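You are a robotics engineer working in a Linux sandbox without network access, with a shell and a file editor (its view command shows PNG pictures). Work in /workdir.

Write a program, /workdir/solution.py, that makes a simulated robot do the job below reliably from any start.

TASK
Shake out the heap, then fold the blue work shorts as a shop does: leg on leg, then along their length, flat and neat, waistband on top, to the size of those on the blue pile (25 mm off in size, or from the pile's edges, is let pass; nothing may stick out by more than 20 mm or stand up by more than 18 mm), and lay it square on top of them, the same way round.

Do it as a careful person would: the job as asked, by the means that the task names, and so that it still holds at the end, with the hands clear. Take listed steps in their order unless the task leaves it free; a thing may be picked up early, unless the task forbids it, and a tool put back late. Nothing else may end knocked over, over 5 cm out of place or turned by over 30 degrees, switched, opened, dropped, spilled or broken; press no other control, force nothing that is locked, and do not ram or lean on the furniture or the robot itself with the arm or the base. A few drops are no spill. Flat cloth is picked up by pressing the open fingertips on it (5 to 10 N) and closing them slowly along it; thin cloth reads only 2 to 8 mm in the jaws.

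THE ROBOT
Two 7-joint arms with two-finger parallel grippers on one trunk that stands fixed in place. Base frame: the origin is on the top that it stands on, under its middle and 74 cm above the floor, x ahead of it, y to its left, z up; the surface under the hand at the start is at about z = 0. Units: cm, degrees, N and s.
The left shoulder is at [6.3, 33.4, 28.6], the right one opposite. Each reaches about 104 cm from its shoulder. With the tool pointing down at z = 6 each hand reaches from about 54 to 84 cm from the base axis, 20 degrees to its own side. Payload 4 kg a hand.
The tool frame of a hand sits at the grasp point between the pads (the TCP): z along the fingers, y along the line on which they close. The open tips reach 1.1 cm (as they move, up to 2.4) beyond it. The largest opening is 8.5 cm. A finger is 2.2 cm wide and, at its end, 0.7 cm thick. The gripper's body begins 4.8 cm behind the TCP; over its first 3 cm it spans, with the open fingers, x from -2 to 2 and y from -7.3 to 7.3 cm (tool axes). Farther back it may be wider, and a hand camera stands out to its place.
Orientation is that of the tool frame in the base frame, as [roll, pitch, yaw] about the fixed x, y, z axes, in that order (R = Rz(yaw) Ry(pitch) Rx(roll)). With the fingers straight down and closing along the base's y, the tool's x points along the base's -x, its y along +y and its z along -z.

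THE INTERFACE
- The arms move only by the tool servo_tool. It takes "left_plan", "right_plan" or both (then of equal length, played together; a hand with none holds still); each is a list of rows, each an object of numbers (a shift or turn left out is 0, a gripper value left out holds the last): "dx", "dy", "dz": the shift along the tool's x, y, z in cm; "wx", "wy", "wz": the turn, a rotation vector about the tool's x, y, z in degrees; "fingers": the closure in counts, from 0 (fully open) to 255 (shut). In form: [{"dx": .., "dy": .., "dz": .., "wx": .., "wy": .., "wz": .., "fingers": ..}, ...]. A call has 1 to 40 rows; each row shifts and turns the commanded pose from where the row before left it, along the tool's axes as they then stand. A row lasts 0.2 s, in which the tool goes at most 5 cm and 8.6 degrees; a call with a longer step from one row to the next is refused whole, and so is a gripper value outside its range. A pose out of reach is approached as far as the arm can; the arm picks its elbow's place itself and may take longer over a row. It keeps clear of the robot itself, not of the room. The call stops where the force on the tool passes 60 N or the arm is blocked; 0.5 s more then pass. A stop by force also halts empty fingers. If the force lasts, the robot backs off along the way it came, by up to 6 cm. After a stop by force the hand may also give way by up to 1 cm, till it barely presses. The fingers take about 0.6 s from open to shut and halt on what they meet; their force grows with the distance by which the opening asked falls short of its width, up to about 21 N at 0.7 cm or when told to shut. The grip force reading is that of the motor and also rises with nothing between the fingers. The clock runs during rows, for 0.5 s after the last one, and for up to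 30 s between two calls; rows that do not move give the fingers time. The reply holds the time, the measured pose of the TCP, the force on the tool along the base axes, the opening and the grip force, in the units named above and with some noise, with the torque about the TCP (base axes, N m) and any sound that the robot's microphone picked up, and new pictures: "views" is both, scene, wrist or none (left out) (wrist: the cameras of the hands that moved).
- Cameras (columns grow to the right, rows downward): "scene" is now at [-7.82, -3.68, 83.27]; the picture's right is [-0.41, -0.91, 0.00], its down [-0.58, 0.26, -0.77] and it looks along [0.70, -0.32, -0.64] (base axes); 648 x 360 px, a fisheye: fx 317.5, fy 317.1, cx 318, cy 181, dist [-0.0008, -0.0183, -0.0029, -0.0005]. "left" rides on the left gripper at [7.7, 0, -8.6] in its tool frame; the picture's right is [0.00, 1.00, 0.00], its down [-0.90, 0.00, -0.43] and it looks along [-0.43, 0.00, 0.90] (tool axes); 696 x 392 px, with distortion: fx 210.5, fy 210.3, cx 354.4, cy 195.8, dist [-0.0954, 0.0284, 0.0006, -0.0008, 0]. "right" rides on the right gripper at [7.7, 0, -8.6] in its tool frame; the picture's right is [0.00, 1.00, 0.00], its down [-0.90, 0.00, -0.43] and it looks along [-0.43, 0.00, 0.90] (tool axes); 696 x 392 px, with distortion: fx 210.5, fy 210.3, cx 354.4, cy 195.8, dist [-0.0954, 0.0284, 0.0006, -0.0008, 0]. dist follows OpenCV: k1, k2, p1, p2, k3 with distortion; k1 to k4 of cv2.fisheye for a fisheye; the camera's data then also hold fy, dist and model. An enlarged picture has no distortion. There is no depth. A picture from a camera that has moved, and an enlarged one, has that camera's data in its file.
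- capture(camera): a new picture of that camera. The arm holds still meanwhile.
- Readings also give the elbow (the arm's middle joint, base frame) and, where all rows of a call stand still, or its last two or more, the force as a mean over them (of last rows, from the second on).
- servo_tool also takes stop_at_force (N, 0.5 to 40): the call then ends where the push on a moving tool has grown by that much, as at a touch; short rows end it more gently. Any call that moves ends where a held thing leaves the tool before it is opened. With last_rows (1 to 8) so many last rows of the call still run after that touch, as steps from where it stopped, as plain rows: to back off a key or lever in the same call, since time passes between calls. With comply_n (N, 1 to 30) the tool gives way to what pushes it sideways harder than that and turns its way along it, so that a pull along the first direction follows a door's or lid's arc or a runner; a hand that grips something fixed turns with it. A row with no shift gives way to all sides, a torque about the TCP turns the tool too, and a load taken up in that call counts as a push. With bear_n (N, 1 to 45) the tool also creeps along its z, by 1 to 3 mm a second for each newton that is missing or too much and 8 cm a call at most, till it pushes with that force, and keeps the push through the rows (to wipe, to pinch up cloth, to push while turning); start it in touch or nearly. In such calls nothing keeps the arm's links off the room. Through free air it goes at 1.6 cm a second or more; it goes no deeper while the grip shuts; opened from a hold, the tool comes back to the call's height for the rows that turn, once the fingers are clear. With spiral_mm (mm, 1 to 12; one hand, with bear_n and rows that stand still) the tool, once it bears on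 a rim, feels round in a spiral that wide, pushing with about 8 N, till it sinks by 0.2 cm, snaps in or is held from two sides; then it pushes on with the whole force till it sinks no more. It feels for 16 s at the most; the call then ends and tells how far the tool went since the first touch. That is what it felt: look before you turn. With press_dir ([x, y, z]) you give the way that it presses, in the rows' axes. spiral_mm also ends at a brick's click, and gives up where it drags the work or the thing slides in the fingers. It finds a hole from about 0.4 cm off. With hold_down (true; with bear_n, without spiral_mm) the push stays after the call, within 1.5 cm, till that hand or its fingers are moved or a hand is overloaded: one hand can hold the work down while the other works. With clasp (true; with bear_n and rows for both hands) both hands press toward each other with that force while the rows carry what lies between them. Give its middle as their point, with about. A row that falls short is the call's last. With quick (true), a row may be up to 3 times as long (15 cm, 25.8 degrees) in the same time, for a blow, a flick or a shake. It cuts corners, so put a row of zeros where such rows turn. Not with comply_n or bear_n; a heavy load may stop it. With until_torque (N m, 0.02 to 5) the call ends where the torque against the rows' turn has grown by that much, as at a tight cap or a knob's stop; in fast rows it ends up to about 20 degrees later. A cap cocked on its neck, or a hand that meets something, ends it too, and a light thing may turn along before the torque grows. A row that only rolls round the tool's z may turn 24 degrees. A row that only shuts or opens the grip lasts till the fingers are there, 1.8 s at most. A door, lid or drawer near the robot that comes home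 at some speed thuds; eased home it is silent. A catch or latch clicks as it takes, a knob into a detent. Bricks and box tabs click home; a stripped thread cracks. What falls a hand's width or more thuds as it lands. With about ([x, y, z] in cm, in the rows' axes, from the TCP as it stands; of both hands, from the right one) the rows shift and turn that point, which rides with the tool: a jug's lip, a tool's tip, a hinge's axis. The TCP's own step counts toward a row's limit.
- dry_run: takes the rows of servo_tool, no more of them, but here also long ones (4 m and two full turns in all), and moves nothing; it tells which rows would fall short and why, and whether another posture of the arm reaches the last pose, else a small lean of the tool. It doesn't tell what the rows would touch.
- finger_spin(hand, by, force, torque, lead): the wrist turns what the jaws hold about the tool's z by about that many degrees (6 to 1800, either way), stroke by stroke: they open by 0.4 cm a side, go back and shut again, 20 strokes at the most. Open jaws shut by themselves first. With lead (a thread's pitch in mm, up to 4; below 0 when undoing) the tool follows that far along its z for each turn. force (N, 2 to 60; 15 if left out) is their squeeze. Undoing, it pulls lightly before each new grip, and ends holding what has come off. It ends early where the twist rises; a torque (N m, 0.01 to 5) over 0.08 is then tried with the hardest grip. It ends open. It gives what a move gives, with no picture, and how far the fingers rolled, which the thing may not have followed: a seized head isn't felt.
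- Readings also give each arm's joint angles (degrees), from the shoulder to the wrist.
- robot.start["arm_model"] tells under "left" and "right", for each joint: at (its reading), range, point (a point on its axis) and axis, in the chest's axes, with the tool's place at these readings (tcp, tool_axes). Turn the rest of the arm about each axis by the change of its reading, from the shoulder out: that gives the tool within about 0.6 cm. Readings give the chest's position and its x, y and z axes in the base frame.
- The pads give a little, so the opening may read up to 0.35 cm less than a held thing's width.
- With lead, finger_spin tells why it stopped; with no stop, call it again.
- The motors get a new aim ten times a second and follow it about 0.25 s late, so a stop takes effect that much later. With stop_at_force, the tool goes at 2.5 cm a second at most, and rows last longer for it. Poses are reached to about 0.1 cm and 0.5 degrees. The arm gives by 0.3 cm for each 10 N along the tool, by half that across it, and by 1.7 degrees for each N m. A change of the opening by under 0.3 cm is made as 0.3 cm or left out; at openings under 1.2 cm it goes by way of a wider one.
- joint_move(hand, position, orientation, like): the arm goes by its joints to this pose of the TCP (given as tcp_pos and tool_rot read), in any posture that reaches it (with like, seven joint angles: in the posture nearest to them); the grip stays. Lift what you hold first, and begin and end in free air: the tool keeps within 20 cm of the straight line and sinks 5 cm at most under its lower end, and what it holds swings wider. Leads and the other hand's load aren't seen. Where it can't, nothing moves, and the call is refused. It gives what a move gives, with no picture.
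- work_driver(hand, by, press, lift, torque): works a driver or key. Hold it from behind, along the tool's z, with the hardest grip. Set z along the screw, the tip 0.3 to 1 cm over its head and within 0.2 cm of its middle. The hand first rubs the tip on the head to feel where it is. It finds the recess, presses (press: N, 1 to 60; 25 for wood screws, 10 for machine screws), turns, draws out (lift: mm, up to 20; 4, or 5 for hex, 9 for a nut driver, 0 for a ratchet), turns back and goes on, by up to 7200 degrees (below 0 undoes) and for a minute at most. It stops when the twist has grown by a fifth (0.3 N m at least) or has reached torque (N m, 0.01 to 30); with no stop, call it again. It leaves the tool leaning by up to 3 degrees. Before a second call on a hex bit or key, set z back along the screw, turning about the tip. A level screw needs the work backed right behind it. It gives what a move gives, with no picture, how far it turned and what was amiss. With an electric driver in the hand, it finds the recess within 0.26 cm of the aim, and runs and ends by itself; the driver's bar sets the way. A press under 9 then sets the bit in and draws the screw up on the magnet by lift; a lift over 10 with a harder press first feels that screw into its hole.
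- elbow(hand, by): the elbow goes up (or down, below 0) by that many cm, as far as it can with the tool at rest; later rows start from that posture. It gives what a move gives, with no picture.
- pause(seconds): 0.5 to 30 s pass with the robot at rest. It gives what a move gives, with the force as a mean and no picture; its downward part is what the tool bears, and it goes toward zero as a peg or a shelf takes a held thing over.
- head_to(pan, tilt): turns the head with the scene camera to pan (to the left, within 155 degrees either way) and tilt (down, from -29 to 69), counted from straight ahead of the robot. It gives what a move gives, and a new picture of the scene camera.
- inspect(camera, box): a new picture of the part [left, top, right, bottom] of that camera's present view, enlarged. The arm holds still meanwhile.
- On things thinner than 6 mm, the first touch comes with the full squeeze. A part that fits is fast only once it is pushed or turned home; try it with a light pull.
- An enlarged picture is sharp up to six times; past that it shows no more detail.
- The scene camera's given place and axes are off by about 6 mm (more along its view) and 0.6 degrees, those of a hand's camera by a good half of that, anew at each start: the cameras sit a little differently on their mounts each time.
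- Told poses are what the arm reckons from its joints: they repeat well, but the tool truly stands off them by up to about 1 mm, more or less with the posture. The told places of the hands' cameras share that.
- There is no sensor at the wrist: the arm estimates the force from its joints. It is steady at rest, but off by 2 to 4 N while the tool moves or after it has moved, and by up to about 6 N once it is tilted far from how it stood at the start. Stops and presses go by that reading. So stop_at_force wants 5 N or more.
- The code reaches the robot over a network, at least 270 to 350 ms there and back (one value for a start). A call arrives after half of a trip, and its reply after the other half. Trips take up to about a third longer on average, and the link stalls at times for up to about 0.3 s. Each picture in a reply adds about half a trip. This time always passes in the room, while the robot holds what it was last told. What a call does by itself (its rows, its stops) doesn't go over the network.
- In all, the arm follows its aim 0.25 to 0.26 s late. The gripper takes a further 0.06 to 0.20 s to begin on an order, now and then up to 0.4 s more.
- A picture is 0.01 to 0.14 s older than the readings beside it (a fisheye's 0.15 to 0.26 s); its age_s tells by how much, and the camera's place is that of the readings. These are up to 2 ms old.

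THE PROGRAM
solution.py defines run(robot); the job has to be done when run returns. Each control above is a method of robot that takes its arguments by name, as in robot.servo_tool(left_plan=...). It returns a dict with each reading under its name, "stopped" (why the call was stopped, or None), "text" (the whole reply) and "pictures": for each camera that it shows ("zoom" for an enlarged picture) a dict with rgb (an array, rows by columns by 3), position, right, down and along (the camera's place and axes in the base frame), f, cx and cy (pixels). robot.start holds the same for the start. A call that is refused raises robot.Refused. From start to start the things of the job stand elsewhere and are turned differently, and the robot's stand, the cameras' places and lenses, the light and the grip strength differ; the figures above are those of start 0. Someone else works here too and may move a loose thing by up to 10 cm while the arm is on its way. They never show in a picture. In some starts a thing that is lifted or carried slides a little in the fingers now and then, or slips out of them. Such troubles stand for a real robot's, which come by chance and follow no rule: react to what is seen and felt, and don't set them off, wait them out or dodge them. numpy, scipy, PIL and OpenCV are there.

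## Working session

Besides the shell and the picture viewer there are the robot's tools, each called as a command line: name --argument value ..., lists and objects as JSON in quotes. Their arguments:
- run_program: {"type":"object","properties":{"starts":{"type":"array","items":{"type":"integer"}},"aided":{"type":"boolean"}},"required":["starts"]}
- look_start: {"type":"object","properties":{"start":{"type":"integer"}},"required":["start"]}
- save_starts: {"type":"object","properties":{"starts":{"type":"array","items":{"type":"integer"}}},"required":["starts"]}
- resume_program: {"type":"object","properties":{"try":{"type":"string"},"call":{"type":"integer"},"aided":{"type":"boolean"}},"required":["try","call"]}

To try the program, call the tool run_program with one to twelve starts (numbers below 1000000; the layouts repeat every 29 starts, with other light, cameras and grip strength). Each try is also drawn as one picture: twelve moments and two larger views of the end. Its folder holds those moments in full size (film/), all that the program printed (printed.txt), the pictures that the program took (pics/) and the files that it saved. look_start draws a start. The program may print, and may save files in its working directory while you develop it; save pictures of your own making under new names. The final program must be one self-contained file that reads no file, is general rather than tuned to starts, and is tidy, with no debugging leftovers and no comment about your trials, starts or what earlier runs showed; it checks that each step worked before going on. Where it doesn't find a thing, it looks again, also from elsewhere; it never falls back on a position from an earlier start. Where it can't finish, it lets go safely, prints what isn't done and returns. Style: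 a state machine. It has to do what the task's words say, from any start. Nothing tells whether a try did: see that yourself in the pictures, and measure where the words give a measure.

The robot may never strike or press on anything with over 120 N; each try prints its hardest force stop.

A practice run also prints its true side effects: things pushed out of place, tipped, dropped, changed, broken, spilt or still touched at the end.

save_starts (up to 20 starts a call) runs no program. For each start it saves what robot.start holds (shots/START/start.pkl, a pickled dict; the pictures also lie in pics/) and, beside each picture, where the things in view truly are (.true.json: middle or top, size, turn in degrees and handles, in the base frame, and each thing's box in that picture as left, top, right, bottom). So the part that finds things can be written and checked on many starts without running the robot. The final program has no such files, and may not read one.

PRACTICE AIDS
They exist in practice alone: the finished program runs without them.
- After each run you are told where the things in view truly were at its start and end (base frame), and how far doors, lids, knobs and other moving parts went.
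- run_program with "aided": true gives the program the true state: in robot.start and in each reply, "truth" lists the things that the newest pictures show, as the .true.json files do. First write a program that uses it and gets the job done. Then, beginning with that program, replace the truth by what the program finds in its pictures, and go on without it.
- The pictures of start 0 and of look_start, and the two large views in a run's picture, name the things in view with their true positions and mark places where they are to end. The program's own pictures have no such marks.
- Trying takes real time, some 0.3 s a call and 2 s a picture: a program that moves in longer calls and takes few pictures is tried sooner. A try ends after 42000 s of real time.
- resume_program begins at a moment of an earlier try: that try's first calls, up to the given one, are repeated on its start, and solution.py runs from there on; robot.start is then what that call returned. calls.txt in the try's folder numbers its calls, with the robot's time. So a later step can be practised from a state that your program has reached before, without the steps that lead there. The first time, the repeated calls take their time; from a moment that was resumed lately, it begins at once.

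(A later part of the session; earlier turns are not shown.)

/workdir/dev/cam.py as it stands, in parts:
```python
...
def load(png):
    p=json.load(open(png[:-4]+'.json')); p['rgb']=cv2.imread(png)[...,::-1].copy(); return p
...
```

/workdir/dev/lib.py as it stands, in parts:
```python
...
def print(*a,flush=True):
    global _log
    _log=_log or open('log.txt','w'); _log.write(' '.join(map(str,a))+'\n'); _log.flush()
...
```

```bash
cd /workdir; for s in 19 25 12 20; do echo "#### $s"; grep -E '^(plan|==|SHORT|SETB|setback|elbow|  ->|JOINTS|pair |apex)' runs/038_start$s/log.txt | sed -E 's/ F\[[^]]*\] w[0-9.]+//g; s/cpu [0-9]+//; s/left_tool_rot.*left_joint/ Lj/; s/left_elbow.*right_tcp_pos/ Rp/; s/right_tool_rot.*right_joint/Rj/; s/right_elbow.*tilt: \[[^]]*\]//' | cut -c1-420 | head -${N:-26}; done
```

```text
#### 19
== look_round
plan right ([29.0, -12.0], 70.0, 1.2) ([29.0, 26.0], -80.0, 2.9) ([76.0, 26.0], 5.0, 5.1) ([29.0, 3.0], 50.0, 7.8) ([41.0, -8.0], 40.0, 2.2)
== take_heap
SHORT 13.1 time: 43.0 | left_tcp_pos: [39.85, 55.83, 28.53] |  Lj angles: [-39.8, 15.3, -7.5, 92.9, 2.2, 71.9, 31.8] |  Rp: [19.1, 28.35, 22.69] | Rj angles: [68.1, 50.9, -28.2, 46.4, 21.7, 86.4, -9.6] | 
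SHORT 13.0 time: 44.9 | left_tcp_pos: [39.85, 55.83, 28.52] |  Lj angles: [-39.8, 15.3, -7.5, 92.9, 2.2, 71.9, 31.9] |  Rp: [18.87, 28.46, 22.68] | Rj angles: [68.4, 51.0, -28.2, 46.2, 21.7, 86.5, -9.3] | 
SHORT 13.0 time: 46.0 | left_tcp_pos: [39.85, 55.83, 28.52] |  Lj angles: [-39.8, 15.3, -7.5, 92.9, 2.2, 71.9, 31.9] |  Rp: [18.89, 28.46, 22.7] | Rj angles: [68.4, 51.0, -28.2, 46.2, 21.7, 86.5, -9.3] | 
SHORT 13.0 time: 47.1 | left_tcp_pos: [39.85, 55.83, 28.52] |  Lj angles: [-39.8, 15.3, -7.5, 92.9, 2.2, 71.9, 31.9] |  Rp: [18.89, 28.46, 22.7] | Rj angles: [68.4, 51.0, -28.2, 46.2, 21.7, 86.5, -9.3] | 
SETBACK an arm can't get where it should
setback t 47.1  | l [39.8,55.8,20.9,0.1,-0.0,0.1] J[-40,15,-8,93,2,72,32] | r [18.9,28.5,12.8,79.1,0.1,0.1] J[68,51,-28,46,22,86,-9]
== recover
SETBACK it found no way there; nothing moved
setback t 52.5  | l [40.0,56.0,20.6,0.1,-0.0,0.1] J[-36,16,-2,93,1,72,34] | r [18.9,28.5,24.8,79.1,0.1,0.1] J[72,51,-27,28,22,103,-6]
== recover
== take_heap
SHORT 12.5 time: 69.8 | left_tcp_pos: [40.0, 55.98, 28.37] |  Lj angles: [-35.3, 15.4, -1.5, 92.8, 0.5, 71.7, 33.6] |  Rp: [18.98, 29.3, 22.45] | Rj angles: [70.1, 52.0, -24.4, 43.4, 18.9, 87.2, -7.5] | 
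SHORT 12.5 time: 71.6 | left_tcp_pos: [40.0, 55.98, 28.36] |  Lj angles: [-35.3, 15.4, -1.5, 92.8, 0.5, 71.7, 33.6] |  Rp: [18.78, 29.42, 22.45] | Rj angles: [70.3, 52.1, -24.4, 43.3, 18.9, 87.2, -7.6] | 
SHORT 12.4 time: 72.8 | left_tcp_pos: [40.0, 55.98, 28.36] |  Lj angles: [-35.3, 15.4, -1.5, 92.8, 0.5, 71.7, 33.6] |  Rp: [18.77, 29.4, 22.38] | Rj angles: [70.3, 52.2, -24.3, 43.3, 18.9, 87.2, -7.6] | 
SHORT 12.4 time: 73.8 | left_tcp_pos: [40.0, 55.98, 28.36] |  Lj angles: [-35.3, 15.4, -1.5, 92.8, 0.5, 71.7, 33.6] |  Rp: [18.77, 29.4, 22.38] | Rj angles: [70.3, 52.2, -24.3, 43.3, 18.9, 87.2, -7.6] | 
SETBACK an arm can't get where it should
setback t 73.8  | l [40.0,56.0,20.6,0.1,-0.0,0.1] J[-35,15,-2,93,0,72,34] | r [18.8,29.4,12.4,79.1,-0.1,0.1] J[70,52,-24,43,19,87,-8]
== recover
== take_heap
SHORT 12.3 time: 91.0 | left_tcp_pos: [40.0, 55.98, 28.4] |  Lj angles: [-34.8, 15.4, -0.9, 92.8, 0.4, 71.7, 33.8] |  Rp: [18.98, 29.47, 22.19] | Rj angles: [70.7, 52.3, -23.2, 43.2, 18.4, 87.0, -7.2] | 
SHORT 12.2 time: 92.8 | left_tcp_pos: [39.99, 55.98, 28.39] |  Lj angles: [-34.8, 15.4, -0.9, 92.8, 0.4, 71.7, 33.8] |  Rp: [18.88, 29.57, 22.2] | Rj angles: [70.9, 52.4, -23.2, 42.9, 18.4, 87.2, -7.3] | 
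SHORT 12.2 time: 93.9 | left_tcp_pos: [39.99, 55.98, 28.39] |  Lj angles: [-34.8, 15.4, -0.9, 92.8, 0.4, 71.7, 33.8] |  Rp: [18.89, 29.57, 22.19] | Rj angles: [70.9, 52.4, -23.2, 42.9, 18.4, 87.2, -7.2] | 
SHORT 12.2 time: 95.1 | left_tcp_pos: [39.99, 55.98, 28.39] |  Lj angles: [-34.8, 15.4, -0.9, 92.8, 0.4, 71.7, 33.8] |  Rp: [18.89, 29.57, 22.19] | Rj angles: [70.9, 52.4, -23.2, 42.9, 18.4, 87.2, -7.2] | 
#### 25
== look_round
plan right ([29.0, -12.0], 70.0, 1.2) ([29.0, 18.0], -80.0, 2.5) ([74.0, 15.0], -25.0, 4.6) ([28.0, -3.0], 45.0, 4.1) ([40.0, -14.0], 35.0, 1.0)
== take_heap
SHORT 11.6 time: 41.5 | left_tcp_pos: [39.89, 55.84, 28.52] |  Lj angles: [-40.1, 15.6, -8.0, 92.5, 2.4, 72.3, 31.5] |  Rp: [16.61, 25.01, 22.29] | Rj angles: [65.5, 45.7, -32.1, 59.4, 22.5, 80.2, -13.4] | 
SHORT 10.2 time: 43.3 | left_tcp_pos: [39.91, 55.82, 28.53] |  Lj angles: [-40.1, 15.6, -8.0, 92.5, 2.5, 72.3, 31.5] |  Rp: [16.44, 25.01, 21.33] | Rj angles: [65.6, 46.1, -31.9, 60.4, 22.7, 78.9, -13.8] | 
SHORT 9.8 time: 44.4 | left_tcp_pos: [39.91, 55.82, 28.53] |  Lj angles: [-40.1, 15.6, -8.0, 92.5, 2.5, 72.3, 31.5] |  Rp: [16.36, 25.09, 21.03] | Rj angles: [65.7, 46.3, -31.9, 60.6, 22.9, 78.6, -13.4] | 
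SHORT 9.7 time: 45.5 | left_tcp_pos: [39.91, 55.82, 28.53] |  Lj angles: [-40.1, 15.6, -8.0, 92.5, 2.5, 72.3, 31.5] |  Rp: [16.4, 25.08, 20.96] | Rj angles: [65.7, 46.3, -31.9, 60.7, 22.9, 78.5, -13.5] | 
SETBACK an arm can't get where it should
setback t 45.5  | l [39.9,55.8,20.9,0.1,-0.3,0.1] J[-40,16,-8,92,2,72,32] | r [16.4,25.1,10.4,80.2,-0.1,0.1] J[66,46,-32,61,23,78,-14]
== recover
== take_heap
SHORT 11.0 time: 63.3 | left_tcp_pos: [39.99, 56.0, 28.42] |  Lj angles: [-35.8, 15.5, -1.9, 92.7, 0.4, 71.9, 33.7] |  Rp: [16.47, 24.91, 21.89] | Rj angles: [67.5, 45.0, -27.3, 59.9, 19.3, 79.2, -11.4] | 
SHORT 10.6 time: 65.1 | left_tcp_pos: [39.99, 56.0, 28.42] |  Lj angles: [-35.8, 15.5, -1.9, 92.7, 0.4, 71.9, 33.7] |  Rp: [16.29, 25.04, 21.64] | Rj angles: [67.8, 45.2, -27.3, 59.9, 19.4, 79.0, -11.6] | 
SHORT 9.6 time: 66.2 | left_tcp_pos: [39.99, 56.0, 28.42] |  Lj angles: [-35.8, 15.5, -1.9, 92.7, 0.4, 71.9, 33.7] |  Rp: [16.22, 25.02, 20.92] | Rj angles: [67.8, 45.5, -27.1, 60.8, 19.5, 77.9, -11.8] | 
SHORT 9.6 time: 67.2 | left_tcp_pos: [39.99, 56.0, 28.42] |  Lj angles: [-35.8, 15.5, -1.9, 92.7, 0.4, 71.9, 33.7] |  Rp: [16.23, 25.03, 20.89] | Rj angles: [67.8, 45.5, -27.1, 60.8, 19.5, 77.9, -11.8] | 
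SETBACK an arm can't get where it should
setback t 67.2  | l [40.0,56.0,20.7,0.1,0.0,-0.1] J[-36,16,-2,93,0,72,34] | r [16.2,25.0,10.3,80.0,0.1,-0.1] J[68,46,-27,61,20,78,-12]
== recover
== take_heap
SHORT 11.8 time: 85.5 | left_tcp_pos: [39.99, 56.02, 28.42] |  Lj angles: [-35.8, 15.5, -1.9, 92.6, 0.4, 71.9, 33.7] |  Rp: [16.76, 25.07, 22.46] | Rj angles: [67.5, 44.8, -26.8, 59.0, 18.6, 79.8, -10.5] | 
SHORT 11.4 time: 87.4 | left_tcp_pos: [39.98, 56.02, 28.41] |  Lj angles: [-35.8, 15.5, -1.9, 92.7, 0.4, 71.9, 33.7] |  Rp: [16.57, 25.09, 22.14] | Rj angles: [67.7, 44.9, -26.8, 59.4, 18.7, 79.3, -10.7] | 
SHORT 10.9 time: 88.4 | left_tcp_pos: [39.98, 56.02, 28.42] |  Lj angles: [-35.8, 15.5, -1.9, 92.6, 0.4, 71.9, 33.7] |  Rp: [16.57, 25.21, 21.84] | Rj angles: [67.7, 45.2, -26.7, 59.4, 18.7, 79.0, -10.8] | 
SHORT 10.8 time: 89.5 | left_tcp_pos: [39.98, 56.02, 28.41] |  Lj angles: [-35.8, 15.5, -1.9, 92.7, 0.4, 71.9, 33.7] |  Rp: [16.48, 25.2, 21.77] | Rj angles: [67.8, 45.2, -26.7, 59.6, 18.8, 78.9, -10.9] | 
SETBACK an arm can't get where it should
setback t 89.5  | l [40.0,56.0,20.7,0.1,0.0,-0.1] J[-36,16,-2,93,0,72,34] | r [16.5,25.2,11.5,80.1,-0.2,0.2] J[68,45,-27,60,19,79,-11]
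== recover
#### 12
== look_round
plan left ([28.0, -28.0], 80.0, 3.4) ([28.0, 20.0], -80.0, 2.3) ([66.0, -16.0], 10.0, 1.7) ([34.0, 8.0], -75.0, 5.6) ([17.0, -9.0], -70.0, 8.1)
== take_heap
== shake_out
== take_tail
elbow right t 54.7  | l [40.0,56.0,26.0,-0.2,0.1,-0.3] J[-40,14,-8,87,2,79,33] | r [27.2,19.5,78.9,11.5,23.9,59.4] J[39,11,-50,34,22,75,-64]
  -> head pan, tilt: [-0.1, 51.9] t 56.8  | l [40.0,56.0,26.0,-0.2,0.1,-0.3] J[-40,14,-8,87,2,79,33] | r [27.1,19.5,78.9,11.5,23.9,59.4] J[39,11,-50,34,22,75,-64]
== shake_out
elbow left t 75.4  | l [29.9,4.8,12.0,-77.7,-0.1,0.3] J[18,19,-41,106,14,60,13] | r [36.8,-34.6,24.9,10.9,0.0,-0.0] J[-22,1,-19,104,0,75,14]
  -> head pan, tilt: [-0.1, 51.9] t 77.0  | l [30.0,4.8,12.0,-77.7,-0.1,0.3] J[28,16,-27,106,9,59,19] | r [36.8,-34.6,24.9,10.9,0.0,-0.0] J[-22,1,-19,104,0,75,14]
== take_tail
== lay_pair
== check_pair
== take_apex
apex ['left', 'right'] ['left', 'right']
== lay_pair
== check_pair
pair [-32.   0.] [ 68.  -13.5] 10.0 1.2
== lay_pair
== check_pair
== lay_open
== check_open
elbow right t 185.4  | l [39.9,56.0,26.2,0.1,-0.1,-0.0] J[-47,15,-17,87,4,79,30] | r [40.1,-55.8,25.8,0.1,0.1,0.1] J[-64,19,-42,86,12,80,22]
  -> head pan, tilt: [-0.1, 51.9] t 187.1  | l [39.9,56.0,26.2,0.1,0.0,-0.0] J[-47,15,-17,87,4,79,30] | r [40.2,-55.8,25.7,0.2,-0.0,0.2] J[-54,16,-26,87,7,79,27]
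== close_gap
== lay_halved
#### 20
== look_round
plan left ([28.0, -20.0], 80.0, 5.1) ([29.0, 26.0], -80.0, 2.1) ([65.0, -26.0], 10.0, 2.9) ([34.0, 0.0], -80.0, 8.6) ([16.0, 12.0], -50.0, 13.9)
== take_heap
== shake_out
== take_tail
elbow right t 54.1  | l [40.0,56.0,26.1,-0.1,0.0,0.1] J[-40,14,-7,87,2,79,32] | r [28.9,25.5,78.9,41.2,25.1,64.3] J[44,15,-47,35,26,65,-36]
  -> head pan, tilt: [0.1, 52.0] t 57.1  | l [40.0,56.0,26.1,-0.1,-0.0,-0.0] J[-40,14,-7,87,2,79,32] | r [28.9,25.5,79.0,41.2,25.1,64.3] J[58,12,-18,36,9,63,-30]
== shake_out
elbow left t 75.6  | l [31.6,10.6,12.0,-77.4,0.0,-0.2] J[7,14,-41,111,11,58,25] | r [38.3,-28.7,25.0,40.9,-0.3,0.1] J[8,3,1,102,0,75,34]
  -> head pan, tilt: [0.1, 52.0] t 77.8  | l [31.6,10.6,12.0,-77.5,0.0,-0.2] J[35,10,-7,112,2,57,35] | r [38.3,-28.7,25.0,40.9,-0.3,0.1] J[8,3,1,102,0,75,34]
== take_tail
== lay_pair
JOINTS 106.5 [[49, 9, -36, 52, 8, 105, -90], [46, -20, 58, 65, 29, 111, 36]]
JOINTS 114.7 [[24, 52, -22, 45, 17, 86, -49], [148, -63, 120, 35, 50, 97, 12]]
== check_pair
elbow right t 114.7  | l [60.4,-0.1,11.1,9.9,0.1,-0.1] J[24,52,-22,45,17,86,-49] | r [69.6,-51.4,11.3,10.0,-0.1,0.3] J[148,-63,120,35,50,97,12]
  -> head pan, tilt: [0.1, 52.0] t 117.1  | l [60.4,-0.1,11.1,9.9,0.0,-0.1] J[24,52,-22,45,17,86,-49] | r [69.6,-51.4,11.3,9.9,0.0,0.3] J[157,-56,162,34,14,91,23]
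== take_apex
elbow right t 117.1  | l [60.4,-0.1,11.1,9.9,0.0,-0.1] J[24,52,-22,45,17,86,-49] | r [69.6,-51.4,11.3,9.9,0.0,0.3] J[157,-56,162,34,14,91,23]
  -> head pan, tilt: [0.1, 52.0] t 119.3  | l [60.4,-0.1,11.1,9.9,0.0,-0.1] J[24,52,-22,45,17,86,-49] | r [69.5,-51.4,11.3,9.9,-0.1,0.3] J[157,-56,162,34,14,91,23]
apex ['left', 'right'] ['left', 'right']
JOINTS 121.7 [[24, 52, -22, 45, 17, 85, -49], [157, -56, 162, 34, 14, 91, 23]]
JOINTS 124.2 [[51, 49, -25, 67, 20, 68, -75], [157, -56, 162, 34, 14, 91, 23]]
JOINTS 127.2 [[51, 49, -25, 67, 20, 68, -75], [157, -56, 162, 34, 14, 91, 23]]
== lay_pair
elbow right t 127.2  | l [32.7,-19.8,0.5,-1.6,-0.1,0.1] J[51,49,-25,67,20,68,-75] | r [69.5,-51.4,11.2,9.9,-0.1,0.3] J[157,-56,162,34,14,91,23]
```

```bash
cd /workdir && for s in 9 22 0 1 2 4 6 7; do echo "#### $s"; grep -E '^(plan|SHORT|SETB|setback|elbow|  ->|JOINTS|pair |apex|NOTE done)' runs/038_start$s/log.txt | sed -E 's/ F\[[^]]*\] w[0-9.]+//g; s/cpu [0-9]+//; s/left_tool_rot.*left_joint/ Lj/; s/left_elbow.*right_tcp_pos/ Rp/; s/right_tool_rot.*right_joint/Rj/; s/right_elbow.*tilt: \[[^]]*\]//' | cut -c1-230 | head -22; done; cat runs/038_start1/calls.txt | awk '{printf "%s:%s ", $2, substr($4,1,5)}'
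```

```text
#### 9
plan right ([30.0, -8.0], 90.0, 1.6) ([34.0, 2.0], -70.0, 1.2) ([72.0, -14.0], 15.0, 0.0) ([32.0, -22.0], 60.0, 1.7) ([40.0, -28.0], 45.0, 3.2)
JOINTS 51.6 [[-39, 14, -6, 87, 2, 79, 33], [-8, 1, -60, 32, 1, 91, -17]]
JOINTS 62.2 [[-39, 14, -6, 87, 2, 79, 33], [-8, 1, -60, 32, 0, 91, -17]]
elbow right t 62.2  | l [39.9,56.0,26.0,-0.2,-0.1,-0.2] J[-39,14,-6,87,2,79,33] | r [33.6,1.4,79.0,34.4,35.4,44.6] J[-8,1,-60,32,0,91,-17]
  -> head pan, tilt: [-0.1, 52.0] t 64.2  | l [39.9,56.0,26.0,-0.2,-0.1,-0.2] J[-39,14,-6,87,2,79,33] | r [33.6,1.4,79.0,34.3,35.5,44.5] J[-8,1,-60,32,0,91,-17]
apex ['right', 'left'] ['right']
pair [-32.   0.] [ 71. -15.] 10.0 0.0
JOINTS 214.9 [[18, 46, -44, 30, 35, 94, 102], [59, 31, 66, 62, -29, 103, -143]]
JOINTS 217.1 [[18, 45, -43, 30, 34, 94, 102], [59, 30, 65, 62, -28, 102, -144]]
elbow left t 227.5  | l [39.9,55.9,25.9,0.2,0.1,-0.1] J[-66,19,-44,87,13,80,21] | r [40.0,-55.9,26.0,-0.1,-0.1,-0.1] J[-71,22,-54,86,18,81,17]
  -> head pan, tilt: [-0.1, 52.0] t 229.1  | l [39.9,55.9,25.9,0.2,0.1,-0.1] J[-55,16,-28,87,7,79,27] | r [40.0,-55.9,26.0,-0.2,-0.1,-0.1] J[-71,22,-54,86,18,81,17]
elbow right t 229.1  | l [39.9,55.9,25.9,0.2,0.1,-0.1] J[-55,16,-28,87,7,79,27] | r [40.0,-55.9,26.0,-0.2,-0.1,-0.1] J[-71,22,-54,86,18,81,17]
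  -> head pan, tilt: [-0.1, 52.0] t 231.8  | l [39.9,55.9,25.9,0.2,0.1,-0.1] J[-55,16,-28,87,7,79,27] | r [40.0,-55.9,26.0,-0.1,-0.1,-0.1] J[-38,14,-5,87,1,79,33]
NOTE done [-15.7 -12.4] [12.9 14.1] seam [0.234 4.7   4.22 ]
#### 22
plan right ([29.0, -26.0], 70.0, 1.9) ([32.0, 3.0], -70.0, 1.2) ([70.0, -24.0], 5.0, 0.0) ([32.0, -21.0], 65.0, 1.8) ([29.0, -20.0], 25.0, 3.4)
apex ['left', 'right'] ['left', 'right']
JOINTS 142.7 [[33, 46, -36, 78, 28, 64, 12], [25, 32, 58, 114, -34, 53, -34]]
JOINTS 146.8 [[33, 46, -36, 78, 28, 64, 12], [25, 32, 58, 114, -34, 53, -34]]
JOINTS 164.8 [[-55, 16, -28, 87, 7, 79, 27], [6, 18, 55, 89, -15, 81, 50]]
elbow right t 164.8  | l [40.0,56.0,26.0,-0.2,0.3,-0.1] J[-55,16,-28,87,7,79,27] | r [40.0,-56.0,26.1,0.0,0.0,-0.0] J[6,18,55,89,-15,81,50]
  -> head pan, tilt: [0.0, 51.9] t 166.3  | l [40.0,56.0,25.9,-0.3,0.2,0.1] J[-55,16,-28,87,8,79,27] | r [40.0,-56.0,26.0,-0.1,-0.1,-0.1] J[-1,17,45,88,-12,80,47]
elbow right t 166.3  | l [40.0,56.0,25.9,-0.3,0.2,0.1] J[-55,16,-28,87,8,79,27] | r [40.0,-56.0,26.0,-0.1,-0.1,-0.1] J[-1,17,45,88,-12,80,47]
  -> head pan, tilt: [0.0, 51.9] t 169.3  | l [40.0,56.0,25.9,-0.3,0.2,0.1] J[-55,16,-28,87,8,79,27] | r [40.1,-56.0,26.0,-0.1,-0.1,-0.1] J[-22,14,16,88,-4,79,38]
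elbow left t 205.1  | l [39.8,56.0,26.0,0.2,0.2,0.0] J[-4,16,41,89,-10,80,45] | r [40.1,-56.1,25.9,0.1,-0.2,0.3] J[-15,15,25,88,-6,79,41]
  -> head pan, tilt: [0.0, 51.9] t 206.2  | l [39.8,56.0,26.0,0.2,-0.0,0.1] J[-4,16,41,89,-10,80,45] | r [40.1,-56.1,25.9,0.1,-0.2,0.2] J[-15,15,25,88,-6,79,41]
elbow left t 206.2  | l [39.8,56.0,26.0,0.2,-0.0,0.1] J[-4,16,41,89,-10,80,45] | r [40.1,-56.1,25.9,0.1,-0.2,0.2] J[-15,15,25,88,-6,79,41]
  -> head pan, tilt: [0.0, 51.9] t 209.3  | l [39.9,56.0,26.0,0.2,0.1,0.1] J[-4,16,41,89,-10,80,45] | r [40.1,-56.1,25.9,0.1,-0.2,0.2] J[-15,15,25,88,-6,79,41]
JOINTS 220.6 [[28, 39, -3, 33, 2, 106, 96], [73, 28, 78, 71, -28, 101, -127]]
JOINTS 222.7 [[28, 39, -4, 33, 2, 106, 95], [73, 28, 77, 71, -28, 101, -128]]
JOINTS 226.4 [[31, 69, -3, 28, 4, 42, 92], [16, 63, 57, 40, -48, 92, -108]]
JOINTS 229.0 [[31, 68, -3, 27, 4, 43, 93], [16, 63, 57, 41, -48, 92, -108]]
elbow right t 233.5  | l [40.0,56.0,25.4,0.0,-0.1,-0.2] J[-19,14,20,88,-5,78,40] | r [40.1,-56.0,26.0,0.0,-0.2,-0.1] J[-68,20,-49,86,16,81,19]
  -> head pan, tilt: [0.0, 51.9] t 235.0  | l [40.0,56.0,25.5,0.0,-0.1,-0.2] J[-19,14,20,88,-5,78,40] | r [40.0,-56.0,26.0,0.0,-0.2,-0.1] J[-62,18,-38,86,12,80,23]
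NOTE done [-15.5 -12.3] [13.1 14.2] seam [0.251 4.7   4.22 ]
#### 0
plan right ([29.0, -18.0], 80.0, 1.9) ([29.0, 6.0], -70.0, 1.2) ([71.0, -21.0], 15.0, 0.1) ([32.0, -21.0], 65.0, 2.1) ([26.0, -16.0], 20.0, 5.2)
JOINTS 50.1 [[-39, 14, -6, 87, 1, 78, 33], [-11, 2, -74, 34, 4, 87, -17]]
JOINTS 64.4 [[-39, 14, -6, 87, 1, 78, 33], [-3, 1, -64, 34, 2, 88, -16]]
elbow right t 64.4  | l [40.0,56.0,26.1,-0.4,0.3,0.2] J[-39,14,-6,87,1,78,33] | r [28.9,6.1,78.9,43.5,29.3,49.9] J[-3,1,-64,34,2,88,-16]
  -> head pan, tilt: [0.1, 52.1] t 66.4  | l [40.0,56.0,26.1,-0.4,0.3,0.2] J[-39,14,-6,87,1,78,33] | r [28.9,6.1,78.9,43.5,29.3,49.9] J[-3,1,-64,34,2,88,-16]
elbow right t 84.7  | l [34.1,-8.3,12.0,-68.5,-0.1,-0.3] J[36,34,-33,82,18,70,-2] | r [47.7,-45.7,25.0,43.0,0.0,0.3] J[-52,26,-55,82,21,82,40]
  -> head pan, tilt: [0.1, 52.1] t 86.7  | l [34.1,-8.2,11.9,-68.5,-0.1,-0.3] J[36,34,-33,82,18,70,-2] | r [47.7,-45.7,24.9,43.0,0.1,0.2] J[-40,21,-33,83,11,80,50]
elbow left t 94.0  | l [29.0,-18.1,79.0,-63.4,26.0,-58.5] J[38,9,-42,35,16,74,-8] | r [40.0,-56.0,26.1,0.1,0.0,-0.2] J[-50,15,-21,87,6,79,29]
  -> head pan, tilt: [0.1, 52.1] t 95.9  | l [29.0,-18.1,79.0,-63.5,25.9,-58.5] J[38,9,-42,35,16,74,-8] | r [40.0,-56.0,26.1,0.1,0.0,-0.2] J[-50,15,-21,87,6,79,29]
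elbow right t 108.9  | l [38.4,36.1,37.2,-63.2,0.1,-0.0] J[-12,2,-6,87,0,91,69] | r [31.5,-3.1,0.5,78.0,-0.2,0.2] J[18,31,-44,110,28,50,2]
  -> head pan, tilt: [0.1, 52.1] t 110.6  | l [38.4,36.1,37.2,-63.2,0.1,-0.0] J[-12,2,-6,87,0,91,69] | r [31.5,-3.1,0.5,78.0,-0.2,0.2] J[31,26,-25,111,15,46,14]
JOINTS 118.9 [[38, 13, -47, 49, 14, 107, -92], [7, 5, 57, 57, -6, 106, 62]]
JOINTS 120.0 [[38, 13, -47, 49, 14, 105, -92], [10, 3, 55, 59, -4, 105, 59]]
elbow right t 126.6  | l [64.3,4.3,11.0,15.2,-0.2,-0.1] J[16,57,-36,39,29,90,-53] | r [77.7,-46.0,10.9,15.0,7.7,-1.3] J[-3,63,46,23,-42,92,34]
  -> head pan, tilt: [0.1, 52.1] t 128.9  | l [64.3,4.3,11.0,15.2,-0.1,-0.1] J[16,57,-36,39,29,90,-53] | r [77.7,-46.1,11.2,14.9,8.0,-1.5] J[-8,62,14,22,-12,89,28]
apex ['left', 'right'] ['left', 'right']
pair [-32.   0.] [ 71.  -25.5] 10.0 0.0
elbow left t 197.4  | l [40.0,56.0,26.0,0.1,-0.1,-0.2] J[-70,21,-50,86,16,81,18] | r [40.0,-56.0,26.1,0.2,0.3,0.2] J[-17,14,23,88,-6,79,41]
  -> head pan, tilt: [0.1, 52.1] t 198.9  | l [39.9,56.0,25.9,0.1,0.0,-0.2] J[-63,18,-39,86,11,80,23] | r [40.0,-56.0,26.1,0.2,0.3,0.2] J[-17,14,23,88,-6,79,41]
JOINTS 246.6 [[74, 57, 90, 108, -58, 80, -75], [33, 37, 0, 86, 1, 57, 73]]
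JOINTS 249.7 [[74, 57, 90, 108, -58, 80, -75], [33, 37, 0, 86, 1, 57, 73]]
JOINTS 252.6 [[45, 45, 68, 35, -46, 116, -61], [52, 18, 29, 69, -8, 95, 27]]
#### 1
elbow right t 0.0  | l [53.5,9.2,26.4,-180.0,-0.0,-0.0] J[11,35,-31,66,17,83,141] | r [35.2,-29.6,32.4,180.0,0.0,0.1] J[111,-32,65,103,29,92,132]
  -> head pan, tilt: [-31.3, 60.9] t 2.1  | l [53.5,9.2,26.4,-180.0,-0.0,-0.0] J[11,35,-31,66,17,83,141] | r [35.2,-29.6,32.4,180.1,-0.0,0.0] J[83,-11,66,103,10,82,161]
plan left ([29.0, -26.0], 40.0, 2.6) ([41.0, -4.0], -50.0, 2.4) ([66.0, -8.0], 15.0, 1.7) ([24.0, 9.0], -30.0, 3.0) ([18.0, -10.0], -40.0, 0.8)
apex ['right', 'left'] ['right']
JOINTS 203.7 [[-76, 26, -64, 86, 23, 83, 12], [-42, 14, -10, 88, 2, 78, 32]]
elbow left t 203.7  | l [40.0,56.0,25.9,-0.0,0.0,-0.2] J[-76,26,-64,86,23,83,12] | r [39.7,-56.0,25.6,-0.2,0.3,0.1] J[-42,14,-10,88,2,78,32]
  -> head pan, tilt: [0.0, 51.9] t 206.5  | l [40.0,56.0,25.9,-0.0,0.1,-0.3] J[-46,15,-15,87,4,79,31] | r [39.7,-56.0,25.6,-0.1,0.4,0.1] J[-42,14,-10,88,2,78,32]
NOTE done [-15.4 -12.2] [13.2 14.4] seam [0.258 4.38  4.54 ]
#### 2
elbow left t 0.0  | l [44.7,10.8,28.2,-180.1,-0.0,-0.1] J[3,24,-41,82,16,80,136] | r [50.6,-36.3,28.1,-179.9,0.1,0.0] J[36,28,65,85,-26,83,-150]
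  -> head pan, tilt: [-15.5, 68.5] t 1.4  | l [44.6,10.8,28.2,-180.1,-0.0,-0.1] J[9,22,-31,82,12,79,140] | r [50.6,-36.3,28.0,-179.9,0.1,0.0] J[36,28,65,85,-26,83,-150]
elbow right t 1.4  | l [44.6,10.8,28.2,-180.1,-0.0,-0.1] J[9,22,-31,82,12,79,140] | r [50.6,-36.3,28.0,-179.9,0.1,0.0] J[36,28,65,85,-26,83,-150]
  -> head pan, tilt: [-15.5, 68.5] t 3.6  | l [44.7,10.8,28.2,-180.1,-0.0,-0.1] J[9,22,-31,82,12,79,140] | r [50.6,-36.3,28.1,-180.0,0.1,0.1] J[17,21,32,84,-11,78,-165]
plan left ([29.0, -12.0], 80.0, 1.5) ([35.0, -2.0], -40.0, 2.0) ([71.0, -9.0], 10.0, 0.1) ([26.0, 9.0], -35.0, 2.8) ([20.0, -12.0], -35.0, 0.5)
elbow right t 102.1  | l [38.3,42.1,37.0,-14.0,-0.3,0.1] J[-3,3,14,86,0,91,31] | r [31.6,2.7,0.1,77.7,-0.1,-0.4] J[26,37,-43,101,30,55,-4]
  -> head pan, tilt: [-0.1, 52.0] t 104.2  | l [38.3,42.1,36.9,-14.0,-0.3,0.1] J[-3,3,14,86,0,91,31] | r [31.6,2.7,0.1,77.7,-0.1,-0.4] J[47,30,-11,102,8,49,16]
elbow right t 120.4  | l [66.3,16.7,11.0,10.4,-0.1,-0.0] J[6,50,-24,49,18,84,-35] | r [75.6,-34.7,11.2,9.9,1.9,0.0] J[6,65,52,20,-48,100,20]
  -> head pan, tilt: [-0.1, 52.0] t 122.5  | l [66.3,16.7,11.0,10.4,-0.1,-0.0] J[6,50,-24,49,18,84,-35] | r [75.5,-34.7,11.2,9.9,1.9,0.0] J[3,63,28,20,-25,97,16]
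apex ['left', 'right'] ['left', 'right']
JOINTS 236.6 [[-81, 32, -78, 86, 32, 87, 3], [-29, 14, 7, 88, -2, 78, 36]]
elbow left t 236.6  | l [40.0,56.1,25.9,-0.1,0.2,-0.1] J[-81,32,-78,86,32,87,3] | r [39.9,-55.8,25.7,-0.1,0.0,0.0] J[-29,14,7,88,-2,78,36]
  -> head pan, tilt: [-0.1, 52.0] t 239.1  | l [40.0,56.1,25.9,-0.1,0.2,-0.1] J[-60,17,-34,86,10,79,25] | r [40.0,-55.9,25.8,-0.1,0.0,0.0] J[-29,14,7,88,-2,78,36]
NOTE done [-15.4 -12.3] [13.2 14.2] seam [0.253 4.38  4.54 ]
#### 4
elbow right t 0.0  | l [45.5,6.9,34.7,-180.0,-0.1,-0.0] J[22,23,-18,66,7,91,141] | r [35.5,-29.2,32.0,180.0,0.0,0.0] J[112,-32,66,103,29,91,132]
  -> head pan, tilt: [-12.4, 23.9] t 2.1  | l [45.5,6.9,34.7,-180.0,-0.1,-0.0] J[22,23,-18,66,7,91,141] | r [35.5,-29.2,32.0,180.0,0.1,0.0] J[85,-10,68,103,10,81,161]
plan left ([29.0, -22.0], 30.0, 2.9) ([41.0, -6.0], -40.0, 2.2) ([66.0, -8.0], 15.0, 2.0) ([28.0, 12.0], -40.0, 3.3) ([20.0, -14.0], -35.0, 0.4)
elbow right t 99.1  | l [76.7,4.8,37.1,-9.0,27.9,-11.3] J[17,44,-17,32,14,74,-17] | r [41.9,-15.1,0.7,34.0,-0.1,0.2] J[-3,31,-42,109,26,50,-18]
  -> head pan, tilt: [0.0, 51.9] t 100.9  | l [76.7,4.8,37.1,-9.0,27.9,-11.3] J[17,44,-17,32,14,74,-17] | r [41.9,-15.1,0.7,34.0,-0.1,0.2] J[10,27,-22,109,13,47,-5]
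apex ['left', 'right'] ['left', 'right']
JOINTS 240.6 [[-81, 34, -80, 86, 33, 88, 1], [-31, 14, 4, 87, -1, 79, 35]]
elbow left t 240.6  | l [40.0,55.9,26.1,0.0,-0.2,0.0] J[-81,34,-80,86,33,88,1] | r [40.2,-55.9,26.1,0.2,0.1,0.0] J[-31,14,4,87,-1,79,35]
  -> head pan, tilt: [0.0, 51.9] t 244.0  | l [40.0,55.9,26.1,0.1,-0.2,-0.0] J[-41,14,-9,87,2,79,32] | r [40.2,-55.9,26.1,0.2,0.1,0.0] J[-31,14,4,87,-1,79,35]
NOTE done [-15.3 -12.3] [13.  14.1] seam [0.251 4.38  4.54 ]
#### 6
elbow right t 0.0  | l [36.7,8.6,30.8,-180.0,0.1,0.0] J[25,12,-17,89,4,80,138] | r [53.8,-37.2,23.9,-180.0,-0.0,-0.0] J[27,32,54,83,-26,78,-152]
  -> head pan, tilt: [-7.8, 45.2] t 2.5  | l [36.6,8.6,30.8,-180.0,0.1,0.0] J[25,12,-17,89,4,80,138] | r [53.8,-37.2,23.9,-180.0,-0.0,-0.1] J[1,25,9,82,-4,73,-171]
plan left ([28.0, -20.0], 80.0, 2.3) ([41.0, -4.0], -40.0, 2.1) ([66.0, -8.0], 15.0, 1.3) ([29.0, 15.0], -45.0, 3.1) ([22.0, -8.0], -45.0, 0.5)
elbow right t 103.4  | l [37.2,34.5,37.0,-45.4,0.1,0.1] J[1,0,4,90,0,91,48] | r [30.0,-4.6,0.6,77.7,-0.3,-0.0] J[16,30,-47,114,28,49,0]
  -> head pan, tilt: [0.1, 52.0] t 105.2  | l [37.2,34.5,37.0,-45.4,0.1,0.1] J[1,0,4,90,0,91,48] | r [30.0,-4.6,0.6,77.7,-0.3,-0.0] J[29,25,-27,114,15,45,12]
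apex ['left', 'right'] ['left', 'right']
pair [-32.   0.] [ 69.5 -10.5] 10.0 0.3
elbow right t 163.5  | l [65.6,11.2,10.9,10.0,-0.0,0.0] J[13,51,-20,46,15,85,-37] | r [73.3,-32.3,11.2,10.1,-0.0,0.0] J[10,61,44,28,-38,98,20]
  -> head pan, tilt: [0.1, 52.0] t 165.5  | l [65.6,11.2,10.9,10.0,-0.0,0.0] J[13,51,-20,46,15,85,-37] | r [73.3,-32.2,11.3,10.1,-0.0,0.0] J[5,59,20,28,-17,94,14]
JOINTS 188.1 [[-31, 34, -61, 115, 38, 54, 86], [58, 23, -18, 113, 9, 46, -36]]
JOINTS 191.2 [[-34, 33, -62, 117, 37, 52, 87], [60, 24, -18, 112, 10, 46, -38]]
JOINTS 219.7 [[2, 23, -58, 69, 20, 98, -10], [13, 39, 6, 31, -5, 98, -55]]
JOINTS 222.0 [[2, 23, -57, 69, 19, 98, -9], [13, 39, 7, 32, -5, 98, -55]]
JOINTS 262.1 [[-80, 32, -76, 85, 31, 87, 4], [-46, 15, -15, 87, 4, 79, 30]]
elbow left t 262.1  | l [40.1,56.0,26.0,-0.0,-0.2,0.2] J[-80,32,-76,85,31,87,4] | r [40.2,-56.0,25.7,0.0,0.0,0.3] J[-46,15,-15,87,4,79,30]
  -> head pan, tilt: [0.1, 52.0] t 265.3  | l [40.1,56.1,26.0,-0.0,-0.2,0.2] J[-49,16,-20,86,6,79,29] | r [40.2,-56.0,25.7,0.0,0.0,0.3] J[-46,15,-15,87,4,79,30]
NOTE done [-15.4 -12.3] [13.3 14.2] seam [0.249 4.38  4.54 ]
#### 7
elbow right t 0.0  | l [53.5,9.6,24.0,-180.0,-0.0,0.1] J[10,35,-30,70,17,79,141] | r [44.7,-30.9,30.1,179.9,0.1,-0.0] J[-48,35,-88,89,35,89,140]
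  -> head pan, tilt: [-28.1, 47.5] t 2.2  | l [53.5,9.6,24.0,-180.0,-0.0,0.1] J[10,35,-30,70,17,79,141] | r [44.7,-30.9,30.1,179.9,0.0,0.0] J[-35,17,-51,90,13,80,163]
plan left ([29.0, -18.0], 80.0, 1.8) ([36.0, -3.0], -40.0, 2.0) ([68.0, -8.0], 15.0, 0.9) ([29.0, 15.0], -45.0, 2.8) ([22.0, -8.0], -45.0, 0.5)
apex ['right', 'left'] ['right']
JOINTS 202.7 [[-80, 31, -75, 86, 30, 86, 5], [-50, 16, -22, 86, 6, 79, 28]]
elbow left t 202.7  | l [40.0,56.0,25.8,0.1,-0.1,-0.3] J[-80,31,-75,86,30,86,5] | r [40.4,-56.1,25.9,0.3,-0.0,0.1] J[-50,16,-22,86,6,79,28]
  -> head pan, tilt: [0.0, 52.1] t 204.9  | l [40.0,56.0,25.8,0.1,-0.1,-0.3] J[-65,19,-42,86,12,80,22] | r [40.4,-56.1,26.0,0.3,-0.0,0.1] J[-50,16,-22,86,6,79,28]
NOTE done [-15.4 -12.3] [13.1 14.2] seam [0.249 4.38  4.54 ]
2.1:elbow 8.6:joint 16.0:joint 17.8:head_ 20.6:servo 21.0:inspe 21.6:inspe 23.9:servo 24.4:inspe 24.9:inspe 28.5:servo 30.6:captu 38.5:captu 43.1:servo 47.1:servo 51.3:servo 56.2:servo 56.6:captu 61.1:servo 61.5:inspe 66.6:servo 70.8:servo 76.1:servo 79.0:servo 80.1:servo 82.8:servo 87.2:servo 87.7:inspe 90.7:servo 94.0:servo 98.1:servo 102.6:servo 105.4:servo 106.5:servo 109.1:servo 113.5:servo 113.8:inspe 117.1:servo 120.6:servo 124.6:servo 128.4:servo 131.3:servo 136.1:servo 139.4:servo 142.5:servo 142.8:inspe 147.4:servo 150.5:servo 153.8:servo 154.2:inspe 158.6:servo 161.7:servo 164.0:servo 166.2:servo 170.4:servo 173.4:servo 176.4:servo 176.8:inspe 178.0:inspe 183.0:servo 187.1:servo 191.2:servo 194.1:servo 197.6:servo 199.5:servo 203.7:servo 206.5:elbow 211.3:servo 214.2:servo 217.9:servo 220.7:servo 223.6:servo 227.3:servo 230.1:servo 230.4:captu 231.1:inspe 233.7:servo 
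```

```bash
cd /workdir && for s in 12 20; do echo "#### $s"; grep -E '^(==|SHORT|SETB|setback|elbow|JOINTS|pinch|.hang)' runs/038_start$s/log.txt | sed -E 's/ F\[[^]]*\] w[0-9.]+//g; s/cpu [0-9]+//; s/left_tool_rot.*left_joint/ Lj/; s/left_elbow.*right_tcp_pos/ Rp/; s/right_tool_rot.*right_joint/Rj/; s/right_elbow.*tilt: \[[^]]*\]//' | cut -c1-260 | grep -B12 -m1 SETBACK; done; python3 - <<'EOF'
import pickle
s=pickle.load(open('/workdir/shots/0/start.pkl','rb')); 
for j in s['arm_model']['left']['joints'] if 'joints' in s['arm_model']['left'] else s['arm_model']['left']: print(j['range'] if isinstance(j,dict) else j)
EOF
cat dev/plan.py
```

```text
#### 12
elbow right t 185.4  | l [39.9,56.0,26.2,0.1,-0.1,-0.0] J[-47,15,-17,87,4,79,30] | r [40.1,-55.8,25.8,0.1,0.1,0.1] J[-64,19,-42,86,12,80,22]
== close_gap
pinch t 196.0  | l [39.9,56.0,26.2,-0.0,-0.1,-0.0] J[-47,15,-17,87,4,79,30] | r [43.3,-29.4,0.4,-75.2,-0.2,-0.1] J[25,23,26,115,-14,45,-66]
== lay_halved
pinch t 207.6  | l [34.0,5.6,0.3,-75.2,0.2,0.4] J[16,30,-40,110,26,49,5] | r [44.2,-32.6,0.3,-75.2,-0.4,-0.2] J[20,24,27,114,-15,46,-60]
hhang t 212.0  | l [39.4,-3.2,38.1,-70.3,-0.1,-0.1] J[26,31,-44,53,21,102,9] | r [53.1,-41.0,38.0,-70.1,-0.1,0.2] J[7,24,31,59,-13,100,-51]
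== check_halved
== lay_on_pile
SHORT 15.0 time: 228.3 | left_tcp_pos: [52.38, -18.36, 22.49] |  Lj angles: [53.4, 54.5, -9.5, 38.7, 27.4, 82.7, -76.0] |  Rp: [30.67, -33.73, 23.01] | Rj angles: [13.5, 8.7, 12.2, 114.9, 2.6, 71.7, 12.3] | 
SHORT 14.8 time: 230.1 | left_tcp_pos: [52.19, -18.63, 22.42] |  Lj angles: [53.8, 54.8, -9.4, 38.3, 27.3, 83.0, -76.1] |  Rp: [30.65, -33.65, 23.01] | Rj angles: [13.6, 8.7, 12.1, 114.9, 2.6, 71.7, 12.1] | 
SHORT 14.8 time: 231.2 | left_tcp_pos: [52.22, -18.61, 22.44] |  Lj angles: [53.7, 54.8, -9.4, 38.3, 27.3, 83.0, -76.1] |  Rp: [30.65, -33.65, 23.01] | Rj angles: [13.6, 8.7, 12.1, 114.9, 2.6, 71.7, 12.2] | 
SHORT 14.8 time: 232.3 | left_tcp_pos: [52.21, -18.61, 22.43] |  Lj angles: [53.7, 54.8, -9.4, 38.3, 27.3, 83.0, -76.1] |  Rp: [30.65, -33.65, 23.01] | Rj angles: [13.6, 8.7, 12.1, 114.9, 2.6, 71.7, 12.2] | 
SETBACK an arm can't get where it should
#### 20
SHORT 15.2 time: 168.3 | left_tcp_pos: [51.44, -7.23, 22.0] |  Lj angles: [21.2, 50.1, -49.2, 59.7, 36.8, 80.3, 107.6] |  Rp: [19.47, -13.68, 22.67] | Rj angles: [100.3, 75.5, 140.3, 123.6, -38.1, 117.4, 55.4] | 
elbow left t 168.3  | l [51.5,-7.3,11.9,-170.1,2.5,-2.6] J[21,50,-49,60,37,80,108] | r [19.3,-13.9,12.8,10.0,-3.2,-5.3] J[100,76,140,124,-38,117,55]
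elbow right t 170.4  | l [51.5,-7.3,11.9,-170.1,2.5,-2.6] J[33,43,-18,60,13,74,121] | r [19.3,-13.9,12.8,10.0,-3.2,-5.3] J[100,76,140,124,-38,117,55]
JOINTS 173.4 [[32, 44, -18, 63, 13, 73, 121], [100, 76, 140, 124, -38, 117, 55]]
SHORT 15.2 time: 173.4 | left_tcp_pos: [51.23, -5.58, 20.2] |  Lj angles: [31.7, 43.6, -18.3, 63.4, 13.3, 73.0, 121.4] |  Rp: [19.48, -13.67, 22.68] | Rj angles: [100.3, 75.5, 140.3, 123.6, -38.1, 117.4, 55.4] | 
elbow right t 173.4  | l [51.3,-5.6,9.4,-170.1,1.4,-1.3] J[32,44,-18,63,13,73,121] | r [19.3,-13.9,12.8,10.0,-3.2,-5.3] J[100,76,140,124,-38,117,55]
JOINTS 175.6 [[31, 44, -18, 65, 13, 72, 122], [100, 76, 140, 124, -38, 117, 55]]
SHORT 15.2 time: 175.6 | left_tcp_pos: [51.0, -4.81, 19.4] |  Lj angles: [31.0, 43.7, -18.4, 64.8, 13.1, 72.4, 121.8] |  Rp: [19.47, -13.68, 22.68] | Rj angles: [100.3, 75.5, 140.3, 123.6, -38.1, 117.4, 55.4] | 
elbow right t 175.6  | l [51.0,-4.8,8.3,-170.1,0.6,-0.8] J[31,44,-18,65,13,72,122] | r [19.3,-13.9,12.8,10.0,-3.2,-5.3] J[100,76,140,124,-38,117,55]
JOINTS 177.9 [[31, 44, -18, 65, 13, 73, 122], [100, 76, 140, 124, -38, 117, 55]]
SHORT 15.2 time: 177.9 | left_tcp_pos: [51.02, -4.36, 18.88] |  Lj angles: [30.7, 44.1, -18.4, 64.9, 13.2, 72.6, 122.0] |  Rp: [19.47, -13.67, 22.68] | Rj angles: [100.4, 75.5, 140.3, 123.6, -38.1, 117.4, 55.4] | 
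elbow right t 177.9  | l [51.0,-4.4,7.6,-170.1,0.2,-0.3] J[31,44,-18,65,13,73,122] | r [19.3,-13.9,12.8,10.0,-3.2,-5.3] J[100,76,140,124,-38,117,55]
SETBACK an arm can't get where it should
at
range
point
axis
slides
tcp
tool_axes
import sys,pickle,time; sys.path.insert(0,'/workdir/dev'); import lay
exec(open('/workdir/solution.py').read())
def log(*a): print(st,*a)
class E: pass
def mkeye(st):
    e=E(); T=lay.TB.get(st,np.array([(-20,-40),(lay.PL[st][0]+19,-40),(lay.PL[st][0]+19,40),(-20,40.)])); e.wide={'position':np.array([-8,0,83.])}
    limbs=[]
    for h in HANDS:
        s=SIDE[h]; top=shoulder(h); el=np.array([18,42*s,68.]); w=np.array([40,56*s,59.]); t=np.array([40,56*s,28.])
        limbs+=[(top*[1,1,0],top,6),(top,el,7),(el,w,6),(w,t,5.5)]
    hid=shadow(e.wide,limbs,0)|((GRID[...,0]<12)&(abs(GRID[...,1])<40)); tb=filled(T); e.on_wood=depth(tb); e.in_sight=depth(tb&~hid)
    e.pile=lay.PL[st][:2],lay.PL[st][2]; sh=placed(FOLDED,*e.pile); e.pile_mask=grown(filled(sh)|filled(cast(e.wide,lifted(sh,3.2),0)),1.5); e.off_pile=-depth(e.pile_mask); e.room=np.minimum(e.in_sight,e.off_pile); lay.TB[st]=T
    return e
if __name__=='__main__':
  ims=[]
  for st in map(int,sys.argv[1:]):
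    e=mkeye(st); t=time.time(); p=Plan(e); im=cv2.resize(lay.base(st),None,fx=1.5,fy=1.5)
    def P(pts,s,col,closed=True): cv2.polylines(im,[(lay.px(placed(pts,s.origin,s.angle))*1.5).astype('i4')],closed,col,1,cv2.LINE_AA)
    for h in HANDS: P([(8,3),(0,0),(8,-3),(0,0),(50,0)],p.tail[h],(90,90,90),False)
    P([(0,26),(-23,19),(-23,-19),(0,-26)],p.pair,(0,0,255),False); P([(-39,26),(-39,-26)],p.pair,(120,120,255),False)
    P([(0,19),(26,27),(45,29),(45,4),(26,0),(45,-4),(45,-29),(26,-27),(0,-19)],p.open,(255,0,200)); P(HALVED,p.halved,(0,110,0))
    ims.append(im)
  print(time.time()-t)
  while len(ims)%4: ims.append(ims[0]*0)
  cv2.imwrite('/workdir/dev/m.png',np.vstack([np.hstack(ims[i:i+4]) for i in range(0,len(ims),4)]))
```

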